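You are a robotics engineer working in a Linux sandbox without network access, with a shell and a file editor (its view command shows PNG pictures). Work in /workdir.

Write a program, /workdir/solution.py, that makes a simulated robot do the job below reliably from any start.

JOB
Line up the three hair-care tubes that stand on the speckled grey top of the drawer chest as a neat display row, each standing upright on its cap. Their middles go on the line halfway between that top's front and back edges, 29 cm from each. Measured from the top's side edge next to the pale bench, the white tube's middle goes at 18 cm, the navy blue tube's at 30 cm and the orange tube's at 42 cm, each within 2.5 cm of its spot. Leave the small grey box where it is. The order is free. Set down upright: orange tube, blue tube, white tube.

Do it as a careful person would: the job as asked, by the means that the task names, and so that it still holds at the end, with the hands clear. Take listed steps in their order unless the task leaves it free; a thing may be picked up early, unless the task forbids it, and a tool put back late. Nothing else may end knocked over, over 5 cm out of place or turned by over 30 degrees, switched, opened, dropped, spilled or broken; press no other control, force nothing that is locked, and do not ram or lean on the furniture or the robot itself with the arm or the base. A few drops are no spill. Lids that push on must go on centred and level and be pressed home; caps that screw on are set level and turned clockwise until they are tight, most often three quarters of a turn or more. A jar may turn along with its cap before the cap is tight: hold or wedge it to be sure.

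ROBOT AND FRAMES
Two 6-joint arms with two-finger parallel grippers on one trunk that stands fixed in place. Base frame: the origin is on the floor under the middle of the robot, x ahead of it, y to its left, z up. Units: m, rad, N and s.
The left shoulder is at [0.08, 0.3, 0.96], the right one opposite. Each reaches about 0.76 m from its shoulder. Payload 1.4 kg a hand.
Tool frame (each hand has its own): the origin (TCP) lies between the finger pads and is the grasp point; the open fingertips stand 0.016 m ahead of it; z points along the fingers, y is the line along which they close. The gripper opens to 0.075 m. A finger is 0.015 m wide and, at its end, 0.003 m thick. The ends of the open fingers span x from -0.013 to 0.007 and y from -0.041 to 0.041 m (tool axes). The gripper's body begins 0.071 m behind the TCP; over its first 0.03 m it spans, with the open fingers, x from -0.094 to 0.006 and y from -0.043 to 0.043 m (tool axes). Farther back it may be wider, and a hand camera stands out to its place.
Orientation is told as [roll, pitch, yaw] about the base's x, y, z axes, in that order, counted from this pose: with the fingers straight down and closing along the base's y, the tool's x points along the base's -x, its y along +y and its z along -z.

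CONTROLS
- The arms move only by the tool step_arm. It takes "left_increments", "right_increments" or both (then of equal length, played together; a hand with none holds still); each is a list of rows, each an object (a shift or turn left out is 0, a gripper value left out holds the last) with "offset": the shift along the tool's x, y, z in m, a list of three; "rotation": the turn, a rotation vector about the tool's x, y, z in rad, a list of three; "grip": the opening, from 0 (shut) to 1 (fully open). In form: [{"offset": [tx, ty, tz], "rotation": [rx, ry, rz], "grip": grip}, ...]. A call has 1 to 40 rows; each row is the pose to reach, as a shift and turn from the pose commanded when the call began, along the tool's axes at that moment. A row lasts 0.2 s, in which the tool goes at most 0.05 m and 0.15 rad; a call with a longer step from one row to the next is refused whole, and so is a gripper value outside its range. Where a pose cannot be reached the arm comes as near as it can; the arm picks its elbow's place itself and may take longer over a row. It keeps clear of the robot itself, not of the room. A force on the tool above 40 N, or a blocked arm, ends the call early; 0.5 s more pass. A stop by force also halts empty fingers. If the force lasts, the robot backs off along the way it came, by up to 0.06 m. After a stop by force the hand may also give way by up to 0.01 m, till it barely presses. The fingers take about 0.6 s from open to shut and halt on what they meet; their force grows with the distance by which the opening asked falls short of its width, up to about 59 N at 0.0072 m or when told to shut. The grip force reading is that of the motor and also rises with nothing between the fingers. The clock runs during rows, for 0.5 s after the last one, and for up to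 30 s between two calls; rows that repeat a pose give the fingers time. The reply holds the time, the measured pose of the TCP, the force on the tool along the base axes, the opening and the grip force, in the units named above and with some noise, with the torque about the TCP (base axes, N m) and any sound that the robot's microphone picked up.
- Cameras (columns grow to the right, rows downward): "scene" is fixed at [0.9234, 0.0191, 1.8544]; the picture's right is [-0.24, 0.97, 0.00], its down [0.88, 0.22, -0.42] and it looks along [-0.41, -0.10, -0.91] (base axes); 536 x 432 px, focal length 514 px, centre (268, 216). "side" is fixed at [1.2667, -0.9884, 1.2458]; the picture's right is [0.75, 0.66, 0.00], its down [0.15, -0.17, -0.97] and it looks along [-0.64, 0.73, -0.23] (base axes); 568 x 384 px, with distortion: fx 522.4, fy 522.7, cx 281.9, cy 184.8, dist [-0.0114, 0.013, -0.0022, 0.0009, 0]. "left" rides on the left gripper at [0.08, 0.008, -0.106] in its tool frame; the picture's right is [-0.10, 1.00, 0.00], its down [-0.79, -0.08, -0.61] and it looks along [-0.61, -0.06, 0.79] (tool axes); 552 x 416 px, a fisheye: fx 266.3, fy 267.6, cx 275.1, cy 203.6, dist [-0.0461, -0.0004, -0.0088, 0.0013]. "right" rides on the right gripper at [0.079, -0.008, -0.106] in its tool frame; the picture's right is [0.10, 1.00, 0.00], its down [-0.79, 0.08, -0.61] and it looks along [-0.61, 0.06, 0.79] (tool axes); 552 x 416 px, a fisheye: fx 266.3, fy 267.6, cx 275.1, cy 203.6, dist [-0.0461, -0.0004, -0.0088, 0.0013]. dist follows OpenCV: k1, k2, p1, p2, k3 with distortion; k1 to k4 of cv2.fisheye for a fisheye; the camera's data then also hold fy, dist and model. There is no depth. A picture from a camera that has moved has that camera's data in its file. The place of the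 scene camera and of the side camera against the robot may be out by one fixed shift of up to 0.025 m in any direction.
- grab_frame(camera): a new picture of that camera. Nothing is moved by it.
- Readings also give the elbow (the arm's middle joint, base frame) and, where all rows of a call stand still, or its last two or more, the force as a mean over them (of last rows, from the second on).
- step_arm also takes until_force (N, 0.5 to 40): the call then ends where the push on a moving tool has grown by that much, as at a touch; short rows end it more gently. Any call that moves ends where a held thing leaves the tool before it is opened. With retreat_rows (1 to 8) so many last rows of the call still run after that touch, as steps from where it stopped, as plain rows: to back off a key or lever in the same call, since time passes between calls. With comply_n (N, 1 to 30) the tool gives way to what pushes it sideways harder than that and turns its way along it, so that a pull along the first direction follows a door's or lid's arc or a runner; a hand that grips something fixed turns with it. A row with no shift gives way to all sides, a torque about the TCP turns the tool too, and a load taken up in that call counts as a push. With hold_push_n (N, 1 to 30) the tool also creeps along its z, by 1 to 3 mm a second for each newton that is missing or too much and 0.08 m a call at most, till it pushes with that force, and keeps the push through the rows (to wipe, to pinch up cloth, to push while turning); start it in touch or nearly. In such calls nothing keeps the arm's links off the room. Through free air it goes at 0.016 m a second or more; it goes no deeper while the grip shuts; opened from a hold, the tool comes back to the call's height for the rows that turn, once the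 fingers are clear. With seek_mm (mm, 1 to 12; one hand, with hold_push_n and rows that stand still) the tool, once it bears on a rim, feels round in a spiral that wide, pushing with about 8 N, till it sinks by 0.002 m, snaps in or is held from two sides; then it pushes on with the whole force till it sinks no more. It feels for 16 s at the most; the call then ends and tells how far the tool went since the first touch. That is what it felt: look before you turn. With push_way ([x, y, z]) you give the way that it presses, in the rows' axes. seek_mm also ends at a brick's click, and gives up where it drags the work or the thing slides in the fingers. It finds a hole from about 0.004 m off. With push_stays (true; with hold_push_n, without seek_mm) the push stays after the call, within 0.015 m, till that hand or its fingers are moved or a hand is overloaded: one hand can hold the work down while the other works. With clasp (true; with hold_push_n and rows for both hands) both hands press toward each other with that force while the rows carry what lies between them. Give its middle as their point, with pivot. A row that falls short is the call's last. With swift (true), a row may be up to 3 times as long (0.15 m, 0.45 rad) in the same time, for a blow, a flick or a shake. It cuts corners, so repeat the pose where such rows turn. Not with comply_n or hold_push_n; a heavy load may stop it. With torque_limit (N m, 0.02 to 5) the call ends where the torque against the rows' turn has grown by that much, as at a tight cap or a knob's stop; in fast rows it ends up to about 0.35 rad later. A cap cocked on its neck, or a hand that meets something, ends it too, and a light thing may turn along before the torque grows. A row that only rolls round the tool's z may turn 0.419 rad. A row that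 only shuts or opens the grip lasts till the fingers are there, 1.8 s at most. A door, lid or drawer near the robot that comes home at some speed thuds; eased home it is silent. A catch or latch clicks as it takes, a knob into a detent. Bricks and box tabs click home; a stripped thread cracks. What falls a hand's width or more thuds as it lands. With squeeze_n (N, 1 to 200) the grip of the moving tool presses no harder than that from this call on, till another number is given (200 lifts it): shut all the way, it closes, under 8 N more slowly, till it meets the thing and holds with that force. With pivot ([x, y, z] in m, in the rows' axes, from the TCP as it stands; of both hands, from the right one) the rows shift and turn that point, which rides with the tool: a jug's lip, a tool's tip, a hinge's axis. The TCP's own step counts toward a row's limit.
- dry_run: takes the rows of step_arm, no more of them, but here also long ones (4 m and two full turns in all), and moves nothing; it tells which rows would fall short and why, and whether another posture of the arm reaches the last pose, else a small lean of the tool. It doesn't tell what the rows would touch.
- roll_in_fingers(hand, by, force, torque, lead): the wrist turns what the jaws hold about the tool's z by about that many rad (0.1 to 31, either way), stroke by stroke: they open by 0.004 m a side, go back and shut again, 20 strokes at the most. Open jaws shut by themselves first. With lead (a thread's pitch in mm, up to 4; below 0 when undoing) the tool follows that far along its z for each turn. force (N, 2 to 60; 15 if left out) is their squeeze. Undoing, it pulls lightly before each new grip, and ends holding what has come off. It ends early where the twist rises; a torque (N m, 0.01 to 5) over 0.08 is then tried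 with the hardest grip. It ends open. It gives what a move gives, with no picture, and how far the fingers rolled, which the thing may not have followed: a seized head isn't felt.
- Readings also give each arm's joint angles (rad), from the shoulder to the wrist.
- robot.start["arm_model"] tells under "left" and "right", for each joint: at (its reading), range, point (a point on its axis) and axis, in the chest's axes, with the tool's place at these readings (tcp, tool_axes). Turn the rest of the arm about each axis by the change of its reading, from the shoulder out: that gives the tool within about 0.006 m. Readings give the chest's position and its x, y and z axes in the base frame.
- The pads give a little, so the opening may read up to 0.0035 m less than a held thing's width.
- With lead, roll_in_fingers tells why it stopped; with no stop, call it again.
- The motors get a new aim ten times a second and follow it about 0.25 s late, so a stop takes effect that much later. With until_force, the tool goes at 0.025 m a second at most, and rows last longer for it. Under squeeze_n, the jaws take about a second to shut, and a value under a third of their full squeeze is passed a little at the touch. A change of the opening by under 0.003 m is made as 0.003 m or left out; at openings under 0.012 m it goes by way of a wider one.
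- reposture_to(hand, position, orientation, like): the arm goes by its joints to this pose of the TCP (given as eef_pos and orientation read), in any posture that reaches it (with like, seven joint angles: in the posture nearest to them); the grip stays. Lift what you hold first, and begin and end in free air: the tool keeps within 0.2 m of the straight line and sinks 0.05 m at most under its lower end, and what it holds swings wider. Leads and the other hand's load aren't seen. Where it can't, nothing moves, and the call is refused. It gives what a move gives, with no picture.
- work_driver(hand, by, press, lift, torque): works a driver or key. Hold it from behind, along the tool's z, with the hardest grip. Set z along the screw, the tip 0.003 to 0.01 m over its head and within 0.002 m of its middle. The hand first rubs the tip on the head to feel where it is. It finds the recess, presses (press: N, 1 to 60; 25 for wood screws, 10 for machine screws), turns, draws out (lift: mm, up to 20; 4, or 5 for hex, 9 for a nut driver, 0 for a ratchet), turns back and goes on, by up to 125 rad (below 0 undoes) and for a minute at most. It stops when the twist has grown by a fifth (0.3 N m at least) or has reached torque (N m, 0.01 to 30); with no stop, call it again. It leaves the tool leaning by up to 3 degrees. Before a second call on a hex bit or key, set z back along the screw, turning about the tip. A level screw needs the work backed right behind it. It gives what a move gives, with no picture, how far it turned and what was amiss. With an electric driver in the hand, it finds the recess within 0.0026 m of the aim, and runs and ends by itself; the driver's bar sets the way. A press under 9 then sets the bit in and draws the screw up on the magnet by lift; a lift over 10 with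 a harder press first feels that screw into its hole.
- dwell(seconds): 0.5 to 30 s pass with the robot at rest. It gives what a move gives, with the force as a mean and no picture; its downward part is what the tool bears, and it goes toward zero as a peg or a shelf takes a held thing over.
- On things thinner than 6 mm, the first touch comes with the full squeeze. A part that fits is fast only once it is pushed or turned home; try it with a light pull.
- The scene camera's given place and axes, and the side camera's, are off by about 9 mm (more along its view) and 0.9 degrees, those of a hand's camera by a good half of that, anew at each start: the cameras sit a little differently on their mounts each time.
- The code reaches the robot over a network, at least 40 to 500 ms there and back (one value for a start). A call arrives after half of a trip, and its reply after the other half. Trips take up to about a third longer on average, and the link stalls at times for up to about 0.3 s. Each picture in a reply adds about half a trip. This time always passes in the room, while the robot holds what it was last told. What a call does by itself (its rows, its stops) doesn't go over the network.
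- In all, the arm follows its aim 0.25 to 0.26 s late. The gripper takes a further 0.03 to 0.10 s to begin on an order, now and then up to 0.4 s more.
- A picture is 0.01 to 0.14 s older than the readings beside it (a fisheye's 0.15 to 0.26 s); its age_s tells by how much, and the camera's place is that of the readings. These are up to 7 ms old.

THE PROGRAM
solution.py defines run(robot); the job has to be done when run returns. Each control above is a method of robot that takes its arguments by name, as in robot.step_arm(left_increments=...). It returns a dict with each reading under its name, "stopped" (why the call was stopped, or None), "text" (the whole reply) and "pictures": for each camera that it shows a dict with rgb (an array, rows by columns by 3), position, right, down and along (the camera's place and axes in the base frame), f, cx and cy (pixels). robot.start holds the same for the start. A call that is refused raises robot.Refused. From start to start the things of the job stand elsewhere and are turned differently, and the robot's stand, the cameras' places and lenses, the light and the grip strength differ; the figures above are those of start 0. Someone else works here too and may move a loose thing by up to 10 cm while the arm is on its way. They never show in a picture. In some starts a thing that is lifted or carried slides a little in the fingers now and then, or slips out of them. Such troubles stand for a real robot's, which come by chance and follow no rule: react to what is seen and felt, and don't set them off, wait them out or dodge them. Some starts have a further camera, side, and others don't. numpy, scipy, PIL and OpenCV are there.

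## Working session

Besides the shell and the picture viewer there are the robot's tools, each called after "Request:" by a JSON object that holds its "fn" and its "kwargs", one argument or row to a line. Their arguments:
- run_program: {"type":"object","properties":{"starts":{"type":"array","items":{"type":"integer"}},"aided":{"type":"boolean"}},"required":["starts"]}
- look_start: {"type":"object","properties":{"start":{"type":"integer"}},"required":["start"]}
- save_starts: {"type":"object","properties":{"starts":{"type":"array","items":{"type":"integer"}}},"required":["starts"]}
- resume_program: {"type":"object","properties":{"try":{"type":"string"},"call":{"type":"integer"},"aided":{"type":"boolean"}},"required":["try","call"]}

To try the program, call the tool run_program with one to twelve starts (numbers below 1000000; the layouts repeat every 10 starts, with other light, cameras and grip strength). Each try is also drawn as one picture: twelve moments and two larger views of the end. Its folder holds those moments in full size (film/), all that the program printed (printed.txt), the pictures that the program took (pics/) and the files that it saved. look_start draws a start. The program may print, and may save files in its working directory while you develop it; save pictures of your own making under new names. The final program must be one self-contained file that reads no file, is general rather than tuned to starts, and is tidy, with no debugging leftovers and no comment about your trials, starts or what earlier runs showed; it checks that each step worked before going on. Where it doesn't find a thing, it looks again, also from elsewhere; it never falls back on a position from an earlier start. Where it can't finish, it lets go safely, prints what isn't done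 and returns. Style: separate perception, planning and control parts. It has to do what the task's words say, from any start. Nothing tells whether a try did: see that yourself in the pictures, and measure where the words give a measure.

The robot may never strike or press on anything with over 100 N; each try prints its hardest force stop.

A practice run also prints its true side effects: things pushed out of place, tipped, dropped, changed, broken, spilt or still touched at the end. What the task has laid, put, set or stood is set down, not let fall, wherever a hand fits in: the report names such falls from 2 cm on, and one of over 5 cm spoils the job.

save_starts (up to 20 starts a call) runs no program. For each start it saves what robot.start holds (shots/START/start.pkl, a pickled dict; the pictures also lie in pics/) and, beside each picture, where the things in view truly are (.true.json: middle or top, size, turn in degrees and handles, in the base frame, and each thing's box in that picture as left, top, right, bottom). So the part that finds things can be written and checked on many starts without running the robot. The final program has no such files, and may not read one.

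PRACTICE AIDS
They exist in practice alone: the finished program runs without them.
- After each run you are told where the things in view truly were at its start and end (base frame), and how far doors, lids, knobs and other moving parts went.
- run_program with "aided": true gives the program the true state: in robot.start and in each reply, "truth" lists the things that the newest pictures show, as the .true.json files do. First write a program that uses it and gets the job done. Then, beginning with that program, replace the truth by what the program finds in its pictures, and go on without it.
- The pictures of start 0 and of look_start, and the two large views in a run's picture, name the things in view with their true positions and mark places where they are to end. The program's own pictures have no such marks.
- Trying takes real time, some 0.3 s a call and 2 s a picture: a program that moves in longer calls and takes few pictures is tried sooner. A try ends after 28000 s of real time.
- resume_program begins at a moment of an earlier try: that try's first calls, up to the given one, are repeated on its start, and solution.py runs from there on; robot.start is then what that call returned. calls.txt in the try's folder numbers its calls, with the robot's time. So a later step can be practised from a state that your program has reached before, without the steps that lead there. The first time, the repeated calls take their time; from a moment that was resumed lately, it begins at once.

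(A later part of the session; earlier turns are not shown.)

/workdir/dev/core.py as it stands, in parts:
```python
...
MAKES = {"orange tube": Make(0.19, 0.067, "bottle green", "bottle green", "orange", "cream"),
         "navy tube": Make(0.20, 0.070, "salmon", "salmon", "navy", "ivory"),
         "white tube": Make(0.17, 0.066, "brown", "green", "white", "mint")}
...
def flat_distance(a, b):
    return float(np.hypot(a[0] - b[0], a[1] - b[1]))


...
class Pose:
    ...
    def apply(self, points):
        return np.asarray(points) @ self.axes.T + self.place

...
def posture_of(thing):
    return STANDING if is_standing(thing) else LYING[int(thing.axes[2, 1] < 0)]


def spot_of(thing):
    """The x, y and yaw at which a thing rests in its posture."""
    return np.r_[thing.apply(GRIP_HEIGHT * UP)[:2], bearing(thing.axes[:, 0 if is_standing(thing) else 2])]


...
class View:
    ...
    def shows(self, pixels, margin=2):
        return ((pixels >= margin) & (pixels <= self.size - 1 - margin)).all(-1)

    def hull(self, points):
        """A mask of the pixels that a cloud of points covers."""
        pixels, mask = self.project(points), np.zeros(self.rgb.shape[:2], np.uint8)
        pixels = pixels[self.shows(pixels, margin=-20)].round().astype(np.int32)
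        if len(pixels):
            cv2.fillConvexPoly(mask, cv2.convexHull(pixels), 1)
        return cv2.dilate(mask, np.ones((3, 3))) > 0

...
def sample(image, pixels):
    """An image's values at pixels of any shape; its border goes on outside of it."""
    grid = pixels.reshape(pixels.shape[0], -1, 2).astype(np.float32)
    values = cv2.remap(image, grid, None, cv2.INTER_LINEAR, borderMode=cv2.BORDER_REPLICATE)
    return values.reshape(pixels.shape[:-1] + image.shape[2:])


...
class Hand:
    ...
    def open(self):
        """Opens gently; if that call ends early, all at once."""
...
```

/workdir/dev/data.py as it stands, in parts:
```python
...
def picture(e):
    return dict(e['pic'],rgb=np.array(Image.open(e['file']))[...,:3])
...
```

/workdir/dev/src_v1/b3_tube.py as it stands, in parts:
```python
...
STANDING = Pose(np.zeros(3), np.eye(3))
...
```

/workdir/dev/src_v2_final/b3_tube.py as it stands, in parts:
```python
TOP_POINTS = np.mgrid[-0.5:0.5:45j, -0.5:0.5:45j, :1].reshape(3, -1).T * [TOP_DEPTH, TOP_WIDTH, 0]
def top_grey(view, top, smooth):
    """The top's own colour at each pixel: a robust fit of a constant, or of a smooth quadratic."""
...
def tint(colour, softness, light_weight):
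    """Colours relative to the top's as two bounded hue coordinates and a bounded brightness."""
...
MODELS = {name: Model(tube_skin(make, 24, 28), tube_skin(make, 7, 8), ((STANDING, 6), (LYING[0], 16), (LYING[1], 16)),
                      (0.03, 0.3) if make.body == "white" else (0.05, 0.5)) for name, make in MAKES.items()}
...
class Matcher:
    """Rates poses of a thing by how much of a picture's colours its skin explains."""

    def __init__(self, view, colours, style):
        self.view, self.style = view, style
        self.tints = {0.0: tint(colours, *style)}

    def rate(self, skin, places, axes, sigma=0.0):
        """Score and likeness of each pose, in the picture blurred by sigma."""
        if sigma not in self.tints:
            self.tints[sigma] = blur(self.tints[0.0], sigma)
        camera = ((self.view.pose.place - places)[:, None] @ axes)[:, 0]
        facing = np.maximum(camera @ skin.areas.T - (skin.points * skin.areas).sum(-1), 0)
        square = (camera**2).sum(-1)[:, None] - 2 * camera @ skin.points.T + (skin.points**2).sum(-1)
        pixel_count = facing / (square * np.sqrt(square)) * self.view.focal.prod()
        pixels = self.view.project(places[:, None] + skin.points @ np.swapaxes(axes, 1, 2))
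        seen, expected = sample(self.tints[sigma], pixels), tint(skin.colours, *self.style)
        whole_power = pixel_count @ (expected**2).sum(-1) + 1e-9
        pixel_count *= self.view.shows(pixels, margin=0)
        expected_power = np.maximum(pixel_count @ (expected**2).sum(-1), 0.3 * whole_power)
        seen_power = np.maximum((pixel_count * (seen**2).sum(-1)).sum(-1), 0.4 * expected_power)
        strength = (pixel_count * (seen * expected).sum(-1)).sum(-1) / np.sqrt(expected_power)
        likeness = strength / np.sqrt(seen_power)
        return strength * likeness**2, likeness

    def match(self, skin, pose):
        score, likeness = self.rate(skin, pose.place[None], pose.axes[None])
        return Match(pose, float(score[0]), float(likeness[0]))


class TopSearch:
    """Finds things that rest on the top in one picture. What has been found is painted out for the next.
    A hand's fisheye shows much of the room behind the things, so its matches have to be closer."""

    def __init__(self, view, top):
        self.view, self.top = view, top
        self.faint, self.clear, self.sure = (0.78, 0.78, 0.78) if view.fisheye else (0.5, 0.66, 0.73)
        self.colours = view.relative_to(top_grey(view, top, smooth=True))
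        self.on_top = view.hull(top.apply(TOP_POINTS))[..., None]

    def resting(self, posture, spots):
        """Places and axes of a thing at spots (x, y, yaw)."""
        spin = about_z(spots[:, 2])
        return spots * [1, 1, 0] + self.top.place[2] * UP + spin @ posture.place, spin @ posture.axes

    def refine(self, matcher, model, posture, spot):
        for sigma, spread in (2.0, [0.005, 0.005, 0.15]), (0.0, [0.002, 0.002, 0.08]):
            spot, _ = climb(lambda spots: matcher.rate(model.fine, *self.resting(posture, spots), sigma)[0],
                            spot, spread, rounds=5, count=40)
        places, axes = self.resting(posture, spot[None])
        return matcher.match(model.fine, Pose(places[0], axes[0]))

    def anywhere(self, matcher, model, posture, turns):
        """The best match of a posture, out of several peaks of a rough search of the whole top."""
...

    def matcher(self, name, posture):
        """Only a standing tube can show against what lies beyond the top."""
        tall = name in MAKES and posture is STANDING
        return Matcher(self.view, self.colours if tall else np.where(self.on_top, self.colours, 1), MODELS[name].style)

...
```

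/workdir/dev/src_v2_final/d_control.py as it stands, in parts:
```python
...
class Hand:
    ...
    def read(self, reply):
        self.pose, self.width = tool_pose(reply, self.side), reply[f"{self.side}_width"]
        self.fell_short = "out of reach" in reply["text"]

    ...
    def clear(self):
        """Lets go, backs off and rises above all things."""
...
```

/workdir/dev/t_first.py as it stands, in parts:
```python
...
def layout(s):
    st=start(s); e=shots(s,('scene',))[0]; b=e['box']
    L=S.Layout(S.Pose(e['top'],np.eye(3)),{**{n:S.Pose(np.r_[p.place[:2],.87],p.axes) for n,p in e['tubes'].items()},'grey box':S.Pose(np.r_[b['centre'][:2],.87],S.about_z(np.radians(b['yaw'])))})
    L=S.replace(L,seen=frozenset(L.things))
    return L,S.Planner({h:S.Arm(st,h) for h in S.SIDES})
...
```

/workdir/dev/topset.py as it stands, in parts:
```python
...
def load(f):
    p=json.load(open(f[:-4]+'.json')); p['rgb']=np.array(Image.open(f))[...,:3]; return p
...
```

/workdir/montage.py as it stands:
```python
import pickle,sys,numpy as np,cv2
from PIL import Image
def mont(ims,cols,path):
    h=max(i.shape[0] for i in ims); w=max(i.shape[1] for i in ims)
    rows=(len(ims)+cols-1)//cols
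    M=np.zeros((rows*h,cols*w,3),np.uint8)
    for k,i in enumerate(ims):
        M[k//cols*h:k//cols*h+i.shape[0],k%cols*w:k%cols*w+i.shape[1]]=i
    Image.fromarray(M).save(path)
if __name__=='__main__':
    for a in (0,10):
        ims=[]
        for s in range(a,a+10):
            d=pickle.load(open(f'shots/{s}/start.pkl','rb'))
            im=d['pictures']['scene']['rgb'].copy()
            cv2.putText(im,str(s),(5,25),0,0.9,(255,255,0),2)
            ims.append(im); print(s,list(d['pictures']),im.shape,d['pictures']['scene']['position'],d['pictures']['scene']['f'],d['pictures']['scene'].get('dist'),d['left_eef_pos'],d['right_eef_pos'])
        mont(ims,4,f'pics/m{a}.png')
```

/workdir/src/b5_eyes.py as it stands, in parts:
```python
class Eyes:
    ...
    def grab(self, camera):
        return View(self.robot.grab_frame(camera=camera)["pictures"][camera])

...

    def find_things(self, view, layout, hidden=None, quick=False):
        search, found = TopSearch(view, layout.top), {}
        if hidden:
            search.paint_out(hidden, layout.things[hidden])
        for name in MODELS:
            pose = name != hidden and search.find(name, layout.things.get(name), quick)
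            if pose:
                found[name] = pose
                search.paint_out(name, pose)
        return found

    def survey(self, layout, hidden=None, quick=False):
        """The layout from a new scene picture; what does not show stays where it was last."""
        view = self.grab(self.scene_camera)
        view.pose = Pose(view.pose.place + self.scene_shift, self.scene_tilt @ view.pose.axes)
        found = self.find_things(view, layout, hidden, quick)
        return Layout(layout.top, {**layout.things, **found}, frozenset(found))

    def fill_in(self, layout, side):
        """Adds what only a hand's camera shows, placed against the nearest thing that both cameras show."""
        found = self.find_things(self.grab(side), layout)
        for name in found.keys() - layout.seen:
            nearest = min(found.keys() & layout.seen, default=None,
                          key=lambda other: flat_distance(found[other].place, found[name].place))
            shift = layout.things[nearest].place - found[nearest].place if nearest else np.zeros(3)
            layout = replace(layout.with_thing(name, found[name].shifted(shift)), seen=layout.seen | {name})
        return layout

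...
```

Request:
{"fn": "run_program", "kwargs": {
  "starts": [62,169,198,195,142,132,182,214,217,232,237,257],
  "aided": true
}}

```text
start 62: the program ran to its end; ended at 329 s after 157 calls; force stops 0; side effects: none; picture: runs/039_start62/film.png
truly, at the start (base frame, m): orange conditioner tube middle [0.55, 0.134, 0.969], turned 110.0 degrees; supply chest worktop top [0.67, 0.02, 0.87], turned 90.0 degrees; navy hair mask tube middle [0.57, 0.264, 0.974], turned 60.0 degrees; white scalp cream tube middle [0.56, -0.006, 0.959], turned 130.0 degrees; hair mask flip lid middle [0.57, 0.264, 0.873], turned to -0.0 degrees (shut 0.0, open 150.0); conditioner flip lid middle [0.55, 0.134, 0.873], turned to -0.0 degrees (shut 0.0, open 150.0); scalp cream flip lid middle [0.56, -0.006, 0.873], turned to -0.0 degrees (shut 0.0, open 150.0)
truly, at the end (base frame, m): orange conditioner tube middle [0.669, -0.095, 0.969], turned 87.0 degrees; supply chest worktop top [0.67, 0.02, 0.87], turned 90.0 degrees; navy hair mask tube middle [0.676, 0.014, 0.974], turned 58.0 degrees; white scalp cream tube middle [0.678, 0.134, 0.959], turned 171.0 degrees
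truly, parts that move: hair mask flip lid turns from 0 (shut) to 150 (open) degrees: -0 at the start, -0 to -0 on the way, -0 at the end; conditioner flip lid turns from 0 (shut) to 150 (open) degrees: -0 at the start, -0 to -0 on the way, -0 at the end; scalp cream flip lid turns from 0 (shut) to 150 (open) degrees: -0 at the start, -0 to -0 on the way, -0 at the end; top supply chest drawer slides from 0 (shut) to 445 (open) mm: 0 at the start, 0 to 0 on the way, 0 at the end; second supply chest drawer slides from 0 (shut) to 445 (open) mm: 0 at the start, 0 to 0 on the way, 0 at the end

start 169: the program ran to its end; ended at 250 s after 116 calls; force stops 0; side effects: none; picture: runs/039_start169/film.png
truly, at the start (base frame, m): orange conditioner tube middle [0.55, 0.012, 0.969], turned 110.0 degrees; supply chest worktop top [0.67, 0.07, 0.87], turned 90.0 degrees; navy hair mask tube middle [0.57, 0.142, 0.974], turned 60.0 degrees; white scalp cream tube middle [0.56, -0.128, 0.959], turned 130.0 degrees; scalp cream flip lid middle [0.56, -0.128, 0.873], turned to -0.0 degrees (shut 0.0, open 150.0); hair mask flip lid middle [0.57, 0.142, 0.873], turned to -0.0 degrees (shut 0.0, open 150.0); conditioner flip lid middle [0.55, 0.012, 0.873], turned to -0.0 degrees (shut 0.0, open 150.0)
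truly, at the end (base frame, m): orange conditioner tube middle [0.67, -0.059, 0.969], turned 94.0 degrees; supply chest worktop top [0.67, 0.07, 0.87], turned 90.0 degrees; navy hair mask tube middle [0.675, 0.072, 0.974], turned 60.0 degrees; white scalp cream tube middle [0.686, 0.189, 0.959], turned 151.0 degrees
truly, parts that move: scalp cream flip lid turns from 0 (shut) to 150 (open) degrees: -0 at the start, -0 to -0 on the way, -0 at the end; hair mask flip lid turns from 0 (shut) to 150 (open) degrees: -0 at the start, -0 to -0 on the way, -0 at the end; conditioner flip lid turns from 0 (shut) to 150 (open) degrees: -0 at the start, -0 to -0 on the way, -0 at the end; top supply chest drawer slides from 0 (shut) to 445 (open) mm: 0 at the start, 0 to 0 on the way, 0 at the end; second supply chest drawer slides from 0 (shut) to 445 (open) mm: 0 at the start, 0 to 0 on the way, 0 at the end

start 198: the program ran to its end; ended at 284 s after 148 calls; force stops 0; side effects: none; picture: runs/039_start198/film.png
truly, at the start (base frame, m): orange conditioner tube middle [0.5, -0.087, 0.969], turned 110.0 degrees; supply chest worktop top [0.62, 0.02, 0.87], turned 90.0 degrees; navy hair mask tube middle [0.52, 0.043, 0.974], turned 60.0 degrees; white scalp cream tube middle [0.51, -0.227, 0.959], turned 130.0 degrees; scalp cream flip lid middle [0.51, -0.227, 0.873], turned to -0.0 degrees (shut 0.0, open 150.0); conditioner flip lid middle [0.5, -0.087, 0.873], turned to -0.0 degrees (shut 0.0, open 150.0); hair mask flip lid middle [0.52, 0.043, 0.873], turned to -0.0 degrees (shut 0.0, open 150.0); top supply chest drawer middle [0.686, 0.02, 0.744], slid to 0.0 (shut 0.0, open 0.445)
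truly, at the end (base frame, m): orange conditioner tube middle [0.619, -0.099, 0.969], turned 94.0 degrees; supply chest worktop top [0.62, 0.02, 0.87], turned 90.0 degrees; navy hair mask tube middle [0.625, 0.02, 0.974], turned 60.0 degrees; white scalp cream tube middle [0.625, 0.142, 0.959], turned 157.0 degrees
truly, parts that move: scalp cream flip lid turns from 0 (shut) to 150 (open) degrees: -0 at the start, -0 to -0 on the way, -0 at the end; conditioner flip lid turns from 0 (shut) to 150 (open) degrees: -0 at the start, -0 to -0 on the way, -0 at the end; hair mask flip lid turns from 0 (shut) to 150 (open) degrees: -0 at the start, -0 to -0 on the way, -0 at the end; top supply chest drawer slides from 0 (shut) to 445 (open) mm: 0 at the start, 0 to 0 on the way, 0 at the end; second supply chest drawer slides from 0 (shut) to 445 (open) mm: 0 at the start, 0 to 0 on the way, 0 at the end

start 195: the program ran to its end; ended at 232 s after 118 calls; force stops 0; side effects: none; picture: runs/039_start195/film.png
truly, at the start (base frame, m): orange conditioner tube middle [0.432, 0.02, 0.969], turned 110.0 degrees; supply chest worktop top [0.62, 0.02, 0.87], turned 90.0 degrees; navy hair mask tube middle [0.452, 0.15, 0.974], turned 60.0 degrees; white scalp cream tube middle [0.442, -0.12, 0.959], turned 130.0 degrees; hair mask flip lid middle [0.452, 0.15, 0.873], turned to -0.0 degrees (shut 0.0, open 150.0); scalp cream flip lid middle [0.442, -0.12, 0.873], turned to -0.0 degrees (shut 0.0, open 150.0); conditioner flip lid middle [0.432, 0.02, 0.873], turned to -0.0 degrees (shut 0.0, open 150.0)
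truly, at the end (base frame, m): orange conditioner tube middle [0.617, -0.107, 0.969], turned 86.0 degrees; supply chest worktop top [0.62, 0.02, 0.87], turned 90.0 degrees; navy hair mask tube middle [0.626, 0.019, 0.974], turned 60.0 degrees; white scalp cream tube middle [0.627, 0.141, 0.959], turned 146.0 degrees
truly, parts that move: hair mask flip lid turns from 0 (shut) to 150 (open) degrees: -0 at the start, -0 to -0 on the way, -0 at the end; scalp cream flip lid turns from 0 (shut) to 150 (open) degrees: -0 at the start, -0 to -0 on the way, -0 at the end; conditioner flip lid turns from 0 (shut) to 150 (open) degrees: -0 at the start, -0 to -0 on the way, -0 at the end; top supply chest drawer slides from 0 (shut) to 445 (open) mm: 0 at the start, 0 to 0 on the way, 0 at the end; second supply chest drawer slides from 0 (shut) to 445 (open) mm: 0 at the start, 0 to 0 on the way, 0 at the end

start 142: the program ran to its end; ended at 255 s after 162 calls; force stops 0; side effects: none; picture: runs/039_start142/film.png
truly, at the start (base frame, m): orange conditioner tube middle [0.55, 0.134, 0.969], turned 110.0 degrees; supply chest worktop top [0.67, 0.02, 0.87], turned 90.0 degrees; navy hair mask tube middle [0.57, 0.264, 0.974], turned 60.0 degrees; white scalp cream tube middle [0.56, -0.006, 0.959], turned 130.0 degrees; hair mask flip lid middle [0.57, 0.264, 0.873], turned to -0.0 degrees (shut 0.0, open 150.0); conditioner flip lid middle [0.55, 0.134, 0.873], turned to -0.0 degrees (shut 0.0, open 150.0); scalp cream flip lid middle [0.56, -0.006, 0.873], turned to -0.0 degrees (shut 0.0, open 150.0)
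truly, at the end (base frame, m): orange conditioner tube middle [0.673, -0.108, 0.969], turned 76.0 degrees; supply chest worktop top [0.67, 0.02, 0.87], turned 90.0 degrees; navy hair mask tube middle [0.675, 0.02, 0.974], turned 56.0 degrees; white scalp cream tube middle [0.665, 0.137, 0.959], turned 175.0 degrees
truly, parts that move: hair mask flip lid turns from 0 (shut) to 150 (open) degrees: -0 at the start, -0 to -0 on the way, -0 at the end; conditioner flip lid turns from 0 (shut) to 150 (open) degrees: -0 at the start, -0 to -0 on the way, -0 at the end; scalp cream flip lid turns from 0 (shut) to 150 (open) degrees: -0 at the start, -0 to -0 on the way, -0 at the end; top supply chest drawer slides from 0 (shut) to 445 (open) mm: 0 at the start, 0 to 0 on the way, 0 at the end; second supply chest drawer slides from 0 (shut) to 445 (open) mm: 0 at the start, 0 to 0 on the way, 0 at the end

start 132: the program ran to its end; ended at 305 s after 160 calls; force stops 0; side effects: none; picture: runs/039_start132/film.png
truly, at the start (base frame, m): orange conditioner tube middle [0.55, 0.134, 0.969], turned 110.0 degrees; supply chest worktop top [0.67, 0.02, 0.87], turned 90.0 degrees; navy hair mask tube middle [0.57, 0.264, 0.974], turned 60.0 degrees; white scalp cream tube middle [0.56, -0.006, 0.959], turned 130.0 degrees; hair mask flip lid middle [0.57, 0.264, 0.873], turned to -0.0 degrees (shut 0.0, open 150.0); conditioner flip lid middle [0.55, 0.134, 0.873], turned to -0.0 degrees (shut 0.0, open 150.0); scalp cream flip lid middle [0.56, -0.006, 0.873], turned to -0.0 degrees (shut 0.0, open 150.0)
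truly, at the end (base frame, m): orange conditioner tube middle [0.671, -0.097, 0.969], turned 87.0 degrees; supply chest worktop top [0.67, 0.02, 0.87], turned 90.0 degrees; navy hair mask tube middle [0.676, 0.017, 0.974], turned 53.0 degrees; white scalp cream tube middle [0.666, 0.131, 0.959], turned 164.0 degrees
truly, parts that move: hair mask flip lid turns from 0 (shut) to 150 (open) degrees: -0 at the start, -0 to -0 on the way, -0 at the end; conditioner flip lid turns from 0 (shut) to 150 (open) degrees: -0 at the start, -0 to -0 on the way, -0 at the end; scalp cream flip lid turns from 0 (shut) to 150 (open) degrees: -0 at the start, -0 to -0 on the way, -0 at the end; top supply chest drawer slides from 0 (shut) to 445 (open) mm: 0 at the start, 0 to 0 on the way, 0 at the end; second supply chest drawer slides from 0 (shut) to 445 (open) mm: 0 at the start, 0 to 0 on the way, 0 at the end

start 182: the program ran to its end; ended at 264 s after 161 calls; force stops 0; side effects: none; picture: runs/039_start182/film.png
truly, at the start (base frame, m): orange conditioner tube middle [0.55, 0.134, 0.969], turned 110.0 degrees; supply chest worktop top [0.67, 0.02, 0.87], turned 90.0 degrees; navy hair mask tube middle [0.57, 0.264, 0.974], turned 60.0 degrees; white scalp cream tube middle [0.56, -0.006, 0.959], turned 130.0 degrees; hair mask flip lid middle [0.57, 0.264, 0.873], turned to -0.0 degrees (shut 0.0, open 150.0); conditioner flip lid middle [0.55, 0.134, 0.873], turned to -0.0 degrees (shut 0.0, open 150.0); scalp cream flip lid middle [0.56, -0.006, 0.873], turned to -0.0 degrees (shut 0.0, open 150.0)
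truly, at the end (base frame, m): orange conditioner tube middle [0.669, -0.097, 0.969], turned 76.0 degrees; supply chest worktop top [0.67, 0.02, 0.87], turned 90.0 degrees; navy hair mask tube middle [0.672, 0.013, 0.974], turned 57.0 degrees; white scalp cream tube middle [0.668, 0.137, 0.959], turned 158.0 degrees
truly, parts that move: hair mask flip lid turns from 0 (shut) to 150 (open) degrees: -0 at the start, -0 to -0 on the way, -0 at the end; conditioner flip lid turns from 0 (shut) to 150 (open) degrees: -0 at the start, -0 to -0 on the way, -0 at the end; scalp cream flip lid turns from 0 (shut) to 150 (open) degrees: -0 at the start, -0 to -0 on the way, -0 at the end

start 214: the program ran to its end; ended at 538 s after 178 calls; force stops 0; side effects: none; picture: runs/039_start214/film.png
truly, at the start (base frame, m): orange conditioner tube middle [0.5, -0.038, 0.969], turned 110.0 degrees; supply chest worktop top [0.62, 0.02, 0.87], turned 90.0 degrees; navy hair mask tube middle [0.52, 0.092, 0.974], turned 60.0 degrees; white scalp cream tube middle [0.51, -0.178, 0.959], turned 130.0 degrees; scalp cream flip lid middle [0.51, -0.178, 0.873], turned to -0.0 degrees (shut 0.0, open 150.0); hair mask flip lid middle [0.52, 0.092, 0.873], turned to -0.0 degrees (shut 0.0, open 150.0); conditioner flip lid middle [0.5, -0.038, 0.873], turned to -0.0 degrees (shut 0.0, open 150.0)
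truly, at the end (base frame, m): orange conditioner tube middle [0.614, -0.102, 0.969], turned 98.0 degrees; supply chest worktop top [0.62, 0.02, 0.87], turned 90.0 degrees; navy hair mask tube middle [0.624, 0.025, 0.974], turned 60.0 degrees; white scalp cream tube middle [0.51, -0.178, 0.959], turned 130.0 degrees; scalp cream flip lid middle [0.51, -0.178, 0.873], turned to -0.0 degrees (shut 0.0, open 150.0)
truly, parts that move: scalp cream flip lid turns from 0 (shut) to 150 (open) degrees: -0 at the start, -0 to -0 on the way, -0 at the end; hair mask flip lid turns from 0 (shut) to 150 (open) degrees: -0 at the start, -0 to -0 on the way, -0 at the end; conditioner flip lid turns from 0 (shut) to 150 (open) degrees: -0 at the start, -0 to -0 on the way, -0 at the end; top supply chest drawer slides from 0 (shut) to 445 (open) mm: 0 at the start, 0 to 0 on the way, 0 at the end; second supply chest drawer slides from 0 (shut) to 445 (open) mm: 0 at the start, 0 to 0 on the way, 0 at the end
Setback: the white tube is not in front of the right hand.
Not done: the white tube is not standing.

start 217: the program ran to its end; ended at 339 s after 181 calls; force stops 0; side effects: none; picture: runs/039_start217/film.png
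truly, at the start (base frame, m): orange conditioner tube middle [0.5, 0.13, 0.969], turned 110.0 degrees; supply chest worktop top [0.62, 0.02, 0.87], turned 90.0 degrees; navy hair mask tube middle [0.52, 0.26, 0.974], turned 60.0 degrees; white scalp cream tube middle [0.51, -0.01, 0.959], turned 130.0 degrees; hair mask flip lid middle [0.52, 0.26, 0.873], turned to -0.0 degrees (shut 0.0, open 150.0); conditioner flip lid middle [0.5, 0.13, 0.873], turned to -0.0 degrees (shut 0.0, open 150.0); scalp cream flip lid middle [0.51, -0.01, 0.873], turned to -0.0 degrees (shut 0.0, open 150.0)
truly, at the end (base frame, m): orange conditioner tube middle [0.619, -0.1, 0.969], turned 85.0 degrees; supply chest worktop top [0.62, 0.02, 0.87], turned 90.0 degrees; navy hair mask tube middle [0.626, 0.015, 0.974], turned 59.0 degrees; white scalp cream tube middle [0.622, 0.14, 0.959], turned -163.0 degrees
truly, parts that move: hair mask flip lid turns from 0 (shut) to 150 (open) degrees: -0 at the start, -0 to -0 on the way, -0 at the end; conditioner flip lid turns from 0 (shut) to 150 (open) degrees: -0 at the start, -0 to -0 on the way, -0 at the end; scalp cream flip lid turns from 0 (shut) to 150 (open) degrees: -0 at the start, -0 to -0 on the way, -0 at the end; top supply chest drawer slides from 0 (shut) to 445 (open) mm: 0 at the start, 0 to 0 on the way, 0 at the end; second supply chest drawer slides from 0 (shut) to 445 (open) mm: 0 at the start, 0 to 0 on the way, 0 at the end
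Setback: the left hand was stopped: stopped in row 3 (left hand): the held thing left the tool; the commanded pose is now the measured one.

start 232: the program ran to its end; ended at 276 s after 157 calls; force stops 0; side effects: none; picture: runs/039_start232/film.png
truly, at the start (base frame, m): orange conditioner tube middle [0.55, 0.134, 0.969], turned 110.0 degrees; supply chest worktop top [0.67, 0.02, 0.87], turned 90.0 degrees; navy hair mask tube middle [0.57, 0.264, 0.974], turned 60.0 degrees; white scalp cream tube middle [0.56, -0.006, 0.959], turned 130.0 degrees; hair mask flip lid middle [0.57, 0.264, 0.873], turned to -0.0 degrees (shut 0.0, open 150.0); conditioner flip lid middle [0.55, 0.134, 0.873], turned to -0.0 degrees (shut 0.0, open 150.0); scalp cream flip lid middle [0.56, -0.006, 0.873], turned to -0.0 degrees (shut 0.0, open 150.0)
truly, at the end (base frame, m): orange conditioner tube middle [0.666, -0.099, 0.969], turned 80.0 degrees; supply chest worktop top [0.67, 0.02, 0.87], turned 90.0 degrees; navy hair mask tube middle [0.675, 0.019, 0.974], turned 59.0 degrees; white scalp cream tube middle [0.678, 0.137, 0.959], turned 178.0 degrees
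truly, parts that move: hair mask flip lid turns from 0 (shut) to 150 (open) degrees: -0 at the start, -0 to -0 on the way, -0 at the end; conditioner flip lid turns from 0 (shut) to 150 (open) degrees: -0 at the start, -0 to -0 on the way, -0 at the end; scalp cream flip lid turns from 0 (shut) to 150 (open) degrees: -0 at the start, -0 to -0 on the way, -0 at the end; top supply chest drawer slides from 0 (shut) to 445 (open) mm: 0 at the start, 0 to 0 on the way, 0 at the end; second supply chest drawer slides from 0 (shut) to 445 (open) mm: 0 at the start, 0 to 0 on the way, 0 at the end

start 237: the program ran to its end; ended at 354 s after 154 calls; force stops 0; side effects: none; picture: runs/039_start237/film.png
truly, at the start (base frame, m): orange conditioner tube middle [0.5, 0.13, 0.969], turned 110.0 degrees; supply chest worktop top [0.62, 0.02, 0.87], turned 90.0 degrees; navy hair mask tube middle [0.52, 0.26, 0.974], turned 60.0 degrees; white scalp cream tube middle [0.51, -0.01, 0.959], turned 130.0 degrees; hair mask flip lid middle [0.52, 0.26, 0.873], turned to -0.0 degrees (shut 0.0, open 150.0); conditioner flip lid middle [0.5, 0.13, 0.873], turned to -0.0 degrees (shut 0.0, open 150.0); scalp cream flip lid middle [0.51, -0.01, 0.873], turned to -0.0 degrees (shut 0.0, open 150.0)
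truly, at the end (base frame, m): orange conditioner tube middle [0.615, -0.098, 0.969], turned 118.0 degrees; supply chest worktop top [0.62, 0.02, 0.87], turned 90.0 degrees; navy hair mask tube middle [0.625, 0.016, 0.974], turned 59.0 degrees; white scalp cream tube middle [0.622, 0.137, 0.959], turned 162.0 degrees
truly, parts that move: hair mask flip lid turns from 0 (shut) to 150 (open) degrees: -0 at the start, -0 to -0 on the way, -0 at the end; conditioner flip lid turns from 0 (shut) to 150 (open) degrees: -0 at the start, -0 to -0 on the way, -0 at the end; scalp cream flip lid turns from 0 (shut) to 150 (open) degrees: -0 at the start, -0 to -0 on the way, -0 at the end; top supply chest drawer slides from 0 (shut) to 445 (open) mm: 0 at the start, 0 to 0 on the way, 0 at the end; second supply chest drawer slides from 0 (shut) to 445 (open) mm: 0 at the start, 0 to 0 on the way, 0 at the end

start 257: the program ran to its end; ended at 272 s after 159 calls; force stops 0; side effects: none; picture: runs/039_start257/film.png
truly, at the start (base frame, m): orange conditioner tube middle [0.5, 0.13, 0.969], turned 110.0 degrees; supply chest worktop top [0.62, 0.02, 0.87], turned 90.0 degrees; navy hair mask tube middle [0.52, 0.26, 0.974], turned 60.0 degrees; white scalp cream tube middle [0.51, -0.01, 0.959], turned 130.0 degrees; hair mask flip lid middle [0.52, 0.26, 0.873], turned to -0.0 degrees (shut 0.0, open 150.0); conditioner flip lid middle [0.5, 0.13, 0.873], turned to -0.0 degrees (shut 0.0, open 150.0); scalp cream flip lid middle [0.51, -0.01, 0.873], turned to -0.0 degrees (shut 0.0, open 150.0)
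truly, at the end (base frame, m): orange conditioner tube middle [0.621, -0.101, 0.969], turned 110.0 degrees; supply chest worktop top [0.62, 0.02, 0.87], turned 90.0 degrees; navy hair mask tube middle [0.627, 0.026, 0.974], turned 60.0 degrees; white scalp cream tube middle [0.623, 0.141, 0.959], turned 163.0 degrees
truly, parts that move: hair mask flip lid turns from 0 (shut) to 150 (open) degrees: -0 at the start, -0 to -0 on the way, -0 at the end; conditioner flip lid turns from 0 (shut) to 150 (open) degrees: -0 at the start, -0 to -0 on the way, -0 at the end; scalp cream flip lid turns from 0 (shut) to 150 (open) degrees: -0 at the start, -0 to -0 on the way, -0 at the end; top supply chest drawer slides from 0 (shut) to 445 (open) mm: 0 at the start, 0 to 0 on the way, 0 at the end; second supply chest drawer slides from 0 (shut) to 445 (open) mm: 0 at the start, 0 to 0 on the way, 0 at the end
```

```bash
cd /workdir && cp dev/final_v3.py solution.py && python dev/summ.py 'runs/039_*'; grep -h "##" runs/039_*/trace.txt | grep -v Done | sort | uniq -c
```

```text
039_start62 miss [5, 8, 10] maxtilt [2, 2, 2] release z/tilt 0/1 0/2 0/0 0/1 lift [ 2 12 30] 
039_start132 miss [3, 7, 10] maxtilt [2, 2, 3] release z/tilt 0/0 1/3 0/1 0/0 lift [ 4 13 27] 
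039_start142 miss [9, 5, 6] maxtilt [3, 4, 3] release z/tilt 0/1 1/3 0/3 0/0 lift [ 4 16 31] 
039_start169 miss [9, 5, 16] maxtilt [2, 2, 3] release z/tilt 0/1 0/1 0/2 lift [ 1 16 30] 
039_start182 miss [3, 7, 4] maxtilt [2, 2, 4] release z/tilt 0/0 0/2 0/1 0/1 lift [ 3 14 25] 
039_start195 miss [8, 6, 7] maxtilt [1, 1, 2] release z/tilt 0/0 0/1 0/2 lift [ 6 13 23] 
039_start198 miss [1, 5, 5] maxtilt [1, 1, 2] release z/tilt 0/1 0/1 0/1 0/1 lift [ 3 17 23] 
039_start214 miss [6, 6, 336] maxtilt [2, 2, 0] release z/tilt 0/1 0/1 lift [ 4 15 22] 
039_start217 miss [1, 8, 2] maxtilt [2, 2, 2] release z/tilt 0/2 0/1 0/2 0/1 lift [ 7 13 25] ['69:w29mm1deg']
039_start232 miss [4, 5, 9] maxtilt [2, 2, 3] release z/tilt 0/2 0/2 0/1 0/1 lift [ 1 12 24] 
039_start237 miss [5, 6, 4] maxtilt [2, 2, 1] release z/tilt 0/1 0/1 0/1 0/0 lift [ 3 18 25] 
039_start257 miss [1, 9, 3] maxtilt [2, 3, 3] release z/tilt 0/1 0/2 0/3 0/1 lift [ 1 18 23] 
      1 ## Not done: the white tube is not standing.
      1 ## Setback: the left hand was stopped: stopped in row 3 (left hand): the held thing left the tool; the commanded pose is now the measured one.
      9 ## Setback: the white tube is not in front of the right hand.
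```

```bash
cd /workdir && grep -nE "^ +[a-z]|##" runs/039_start214/trace.txt | cut -c1-260 | grep -viE "sight|seat" | sed -n 1,34p; ls runs/039_start214/pics/*.png | wc -l; python - <<'EOF'
import glob,sys,numpy as np,cv2
from PIL import Image
from montage import mont
fs=sorted(glob.glob('runs/039_start214/pics/*_scene.png')); print([f[-13:-10] for f in fs])
ims=[]
for f in [fs[1],fs[10],fs[19],fs[20],fs[22],fs[-1]]:
    im=np.array(Image.open(f))[...,:3]; im=np.clip(im*140./np.median(im),0,255).astype(np.uint8); cv2.putText(im,f[-13:-10],(5,25),0,.9,(255,255,0),2); ims.append(im)
mont(ims,3,'pics/a.png')
EOF
```

```text
11:   saw o[-119, -59] n[-103, 70] w[-112, -200] g[170, -9] top[615, 7]
12:   plan orange tube left [[496, -52, 960, -8, 70], [556, -82, 960, -22, 70], [615, -113, 960, -24, 70]] 4.4
15:   saw o[-119, -59] n[-103, 70] w[-111, -200] g[169, -9] top[615, 7]
19:   saw o[-119, -59] n[-103, 70] w[-112, -201] g[170, -9] top[615, 7]
21:   fit q0.93 foot[495, -50, 12] d[-1, 2, 12] lean[0.2, 2.7]
22:   fit q0.83 foot[494, -50, 12] d[-2, 2, 12] lean[0.1, 2.7]
23:   in hand [108, 6, -40] lead[0, 0, 8, 0, 0, 0]
26:   fit q0.93 foot[497, -47, 12] d[2, 0, 0] lean[0.4, 2.3]
27:   in hand [49, 2, -23] lead[2, 0, 5, 0, -2, 0]
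33:   fit q0.93 foot[494, -45, 12] d[-4, -2, 1] lean[-0.5, 1.9]
34:   in hand [-3, -1, 4] lead[3, 1, -2, 2, 1, 0]
40:   fit q0.93 foot[491, -43, 13] d[-2, -1, 1] lean[-0.5, 1.0]
41:   in hand [-2, 0, 3] lead[-2, 0, 3, 5, 0, 0]
45:   saw o[-119, -59]? n[-103, 70] w[-112, -200] g[170, -9] top[615, 13]
48:   saw o[-89, -74]? n[-103, 70] w[-112, -200] g[170, -9] top[615, 13]
51:   saw o[-59, -89]? n[-103, 70] w[-112, -200] g[170, -9] top[615, 13]
54:   fit q0.93 foot[610, -109, 29] d[1, 0, -1] lean[-0.7, 2.1]
55:   in hand [0, 0, 3] lead[8, -1, 20, -5, -55, 2]
64:   saw o[-5, -122] n[-103, 70] w[-111, -197] g[170, -9] top[615, 13]
65:   plan navy tube left [[512, 83, 960, -24, 70], [563, 48, 960, -27, 70], [615, 13, 960, -24, 70]] 3.4
68:   saw o[-5, -122] n[-103, 70] w[-111, -197] g[170, -9] top[615, 13]
72:   saw o[-5, -122] n[-103, 70] w[-111, -197] g[170, -9] top[615, 13]
74:   fit q0.90 foot[516, 88, 19] d[5, 5, 19] lean[0.1, 0.4]
75:   fit q0.76 foot[519, 87, 18] d[7, 4, 18] lean[0.9, -0.8]
76:   in hand [112, 7, -31] lead[0, 0, 8, 0, 0, 0]
79:   fit q0.90 foot[516, 89, 16] d[0, 1, -3] lean[0.1, -0.1]
80:   in hand [48, 2, -22] lead[2, 0, 6, 0, -4, 0]
84:   fit q0.89 foot[518, 88, 14] d[1, 0, -2] lean[0.3, 0.8]
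85:   in hand [5, 2, -6] lead[3, 0, 4, 0, -6, 0]
90:   fit q0.90 foot[516, 89, 14] d[-2, -1, 0] lean[0.4, 0.8]
91:   in hand [-1, 1, -2] lead[3, 1, -1, -4, 0, 2]
95:   saw o[-5, -122] n[-103, 70]? w[-109, -198] g[170, -9] top[619, 18]
98:   saw o[-5, -122] n[-51, 35]? w[-120, -204]L g[170, -9] top[619, 18]
101:   fit q0.89 foot[619, 19, 31] d[-2, 0, -1] lean[0.8, 0.8]
73
['000', '011', '012', '015', '018', '037', '039', '041', '053', '056', '060', '075', '077', '091', '094', '097', '100', '104', '107', '109', '112', '116', '118', '120', '123', '127', '129', '131', '134', '138', '140', '142', '145', '149', '151', '153', '156', '160', '162', '164', '167', '171', '173', '175', '178', '182', '184', '186', '189', '193', '195']
```

View /workdir/pics/a.png

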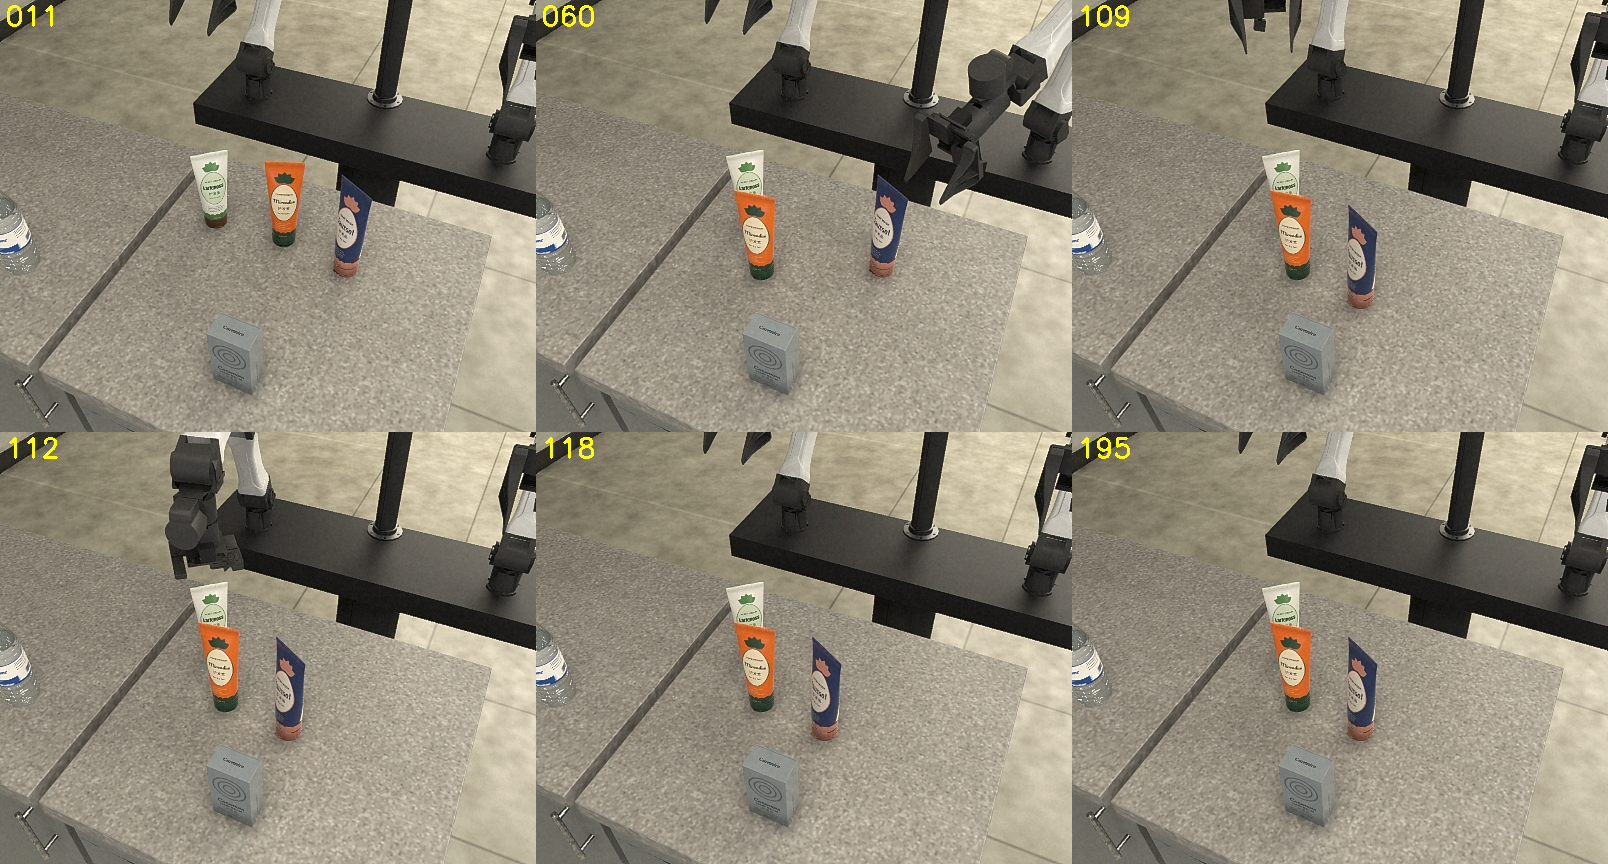

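```bash
cd /workdir && cp -r src dev/src_v3 && python - <<'EOF'
p='src/b3_tube.py'; t=open(p).read()
t=t.replace('''    """Rates poses of a thing by how much of a picture's colours its skin explains."""

    def __init__(self, view, colours, style):
        self.view, self.style = view, style
        self.tints = {0.0: tint(colours, *style)}
''','''    """Rates poses of a thing by how much of a picture's colours its skin explains. Hidden pixels do not count."""

    def __init__(self, view, colours, style, hidden=False):
        self.view, self.style = view, style
        self.tints = {0.0: tint(colours, *style)}
        self.counted = np.pad(np.ones(view.size[::-1] - 2, np.float32), 1) * np.logical_not(hidden)
''')
t=t.replace("pixel_count *= self.view.shows(pixels, margin=0)","pixel_count *= sample(self.counted, pixels)")
t=t.replace('''    """Finds things that rest on the top in one picture. What has been found is painted out for the next.
    A hand's fisheye shows much of the room behind the things, so its matches have to be closer."""

    def __init__(self, view, top):
        self.view, self.top = view, top
''','''    """Finds things that rest on the top in one picture, one after the other, given where they were last.
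    A hand's fisheye shows much of the room behind the things, so its matches have to be closer."""

    def __init__(self, view, layout):
        self.view, self.top, self.things, self.claimed = view, layout.top, dict(layout.things), set()
''')
t=t.replace("top_grey(view, top, smooth=True))\n        self.on_top = view.hull(top.apply(TOP_POINTS))[..., None]","top_grey(view, self.top, smooth=True))\n        self.off_top = ~view.hull(self.top.apply(TOP_POINTS))")
a=t.index("    def matcher(self, name, posture):")
t=t[:a]+'''    def matcher(self, name, posture, others, hide):
        """Other things are painted out, or hide their pixels. Only a standing tube can show beyond the top."""
        covered = np.zeros_like(self.off_top)
        for other in others:
            covered |= self.view.hull(self.things[other].apply(MODELS[other].fine.points))
        blank = covered if name in MAKES and posture is STANDING else covered | self.off_top
        return Matcher(self.view, np.where(blank[..., None], 1, self.colours), MODELS[name].style, covered & hide)

    def near(self, name, pose):
        """The match near a pose, by as much of the thing as those in front of it let show."""
        def distance(thing):
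            return flat_distance(spot_of(thing), self.view.pose.place)

        posture = posture_of(pose)
        nearer = [other for other, thing in self.things.items() if other != name and distance(thing) < distance(pose)]
        return self.refine(self.matcher(name, posture, nearer, hide=True), MODELS[name], posture, spot_of(pose))

    def find(self, name, quick):
        """A thing's pose, or None. A faint match will do where the thing is expected; elsewhere it must be clear.
        Only a quick search stops at the expected place, as a lying tube can pass for a standing one."""
        model, matches = MODELS[name], []
        if name in self.things:
            match = self.near(name, self.things[name])
            if quick and match.likeness > self.sure:
                return match.pose
            matches = [match] if match.likeness > self.faint else []
        for posture, turns in model.postures:
            match = self.anywhere(self.matcher(name, posture, self.claimed, hide=False), model, posture, turns)
            match = self.near(name, match.pose) if match.likeness > self.faint else match
            matches += [match] if match.likeness > self.clear else []
        return max(matches, key=lambda match: match.score).pose if matches else None

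    def find_all(self, held=None, quick=False):
        """The poses of the things that show. A held thing is taken to be where it was expected."""
        self.claimed = {held} if held else set()
        for name in MODELS:
            pose = name != held and self.find(name, quick)
            if pose:
                self.things[name] = pose
                self.claimed.add(name)
        return {name: self.things[name] for name in self.claimed - {held}}
'''
open(p,'w').write(t)
p='src/b5_eyes.py'; t=open(p).read()
a=t.index("    def find_things("); b=t.index("    def survey(")
t=t[:a]+t[b:]
t=t.replace("def survey(self, layout, hidden=None, quick=False):","def survey(self, layout, held=None, quick=False):")
t=t.replace("self.find_things(view, layout, hidden, quick)","TopSearch(view, layout).find_all(held, quick)").replace("self.find_things(self.grab(side), layout)","TopSearch(self.grab(side), layout).find_all()")
open(p,'w').write(t)
EOF
grep -n "hidden" src/d_control.py; sed -n '/def spy/,$p' dev/aid.py
```

```text
208:    def check_unmoved(self, hidden=None):
209:        fresh = self.eyes.survey(self.layout, hidden, quick=True)
232:        self.check_unmoved(hidden=None if is_standing(move.start) else move.name)
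291:            self.check_unmoved(hidden=move.name)
302:            self.check_unmoved(hidden=move.name)
def spy(S,rec):
    """Notes what the program believes beside the trace."""
    def wrap(cls,name,note):
        f=getattr(cls,name)
        def g(self,*a,**k):
            r=f(self,*a,**k); rec.text.append('   '+note(self,r,*a,**k)); return r
        setattr(cls,name,g)
    mm=lambda v:np.round(np.array(v)*1e3).astype(int).tolist()
    wrap(S.Eyes,'survey',lambda s,r,*a,**k:'saw '+' '.join(f"{n[0]}{mm(p.place[:2]-r.top.place[:2])}{'' if n in r.seen else '?'}{'' if S.is_standing(p) else 'L'}" for n,p in r.things.items())+f' top{mm(r.top.place[:2])}')
    wrap(S.CloseFit,'fit',lambda s,r,g,*a:f"fit q{r.likeness:.2f} foot{mm(r.pose.place-[0,0,.87])} d{mm(r.pose.place-g.place)} {'lean%s'%np.degrees(r.pose.axes[:2,2]).round(1).tolist() if S.is_standing(r.pose) else 'yaw%.0f tilt%.0f'%(np.degrees(S.bearing(r.pose.axes[:,2])),np.degrees(r.pose.tilt))}")
    wrap(S.Job,'sight',lambda s,r,h,*a:f"in hand {mm((r.apply([0,0,.09])-h.pose.place)@S.about_z(S.stance_of(h.pose)[3]))} lead{mm(h.lead)}")
    f0=S.Hand.glide
    def glide(self,want,step):
        before=self.pose; f0(self,want,step); rec.log[-1]['hand']=dict(before=(before.place,before.axes),want=(want.place,want.axes),lead=self.lead.copy(),error=self.error(),base=self.arm.base,holds=self.holds)
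    S.Hand.glide=glide
    wrap(S.Planner,'next_move',lambda s,r,*a:'plan '+(f"{r.name} {r.side} {(r.path*[1e3,1e3,1e3,57.3,57.3]).round().astype(int).tolist()} {r.cost:.1f}" if r else 'none'))
```

```bash
cd /workdir && ls -d runs/*/log.pkl | cut -d/ -f2 | cut -d_ -f1 | uniq -c | tr '\n' ' '; echo; python - <<'EOF'
import glob,pickle
for f in sorted(glob.glob('/workdir/runs/*/log.pkl')):
    L=pickle.load(open(f,'rb')); n=sum(1 for e in L if 'scene' in e['pics'] and any(t['name'].endswith('tube') and t['tilt']>45 for t in e['truth'] or []))
    if n: print(f.split('/')[3],n,sum('scene' in e['pics'] for e in L),end=' | ')
EOF
```

```text
      1 003       1 004       1 005       1 006       9 007      10 008       3 009       8 010       1 011       7 012      10 013       1 017       9 018       1 023       2 024       9 025      10 027       8 028      10 029       3 038      12 039 Traceback (most recent call last):
  File "<stdin>", line 3, in <module>
  File "<stdin>", line 3, in <genexpr>
TypeError: tuple indices must be integers or slices, not str
```

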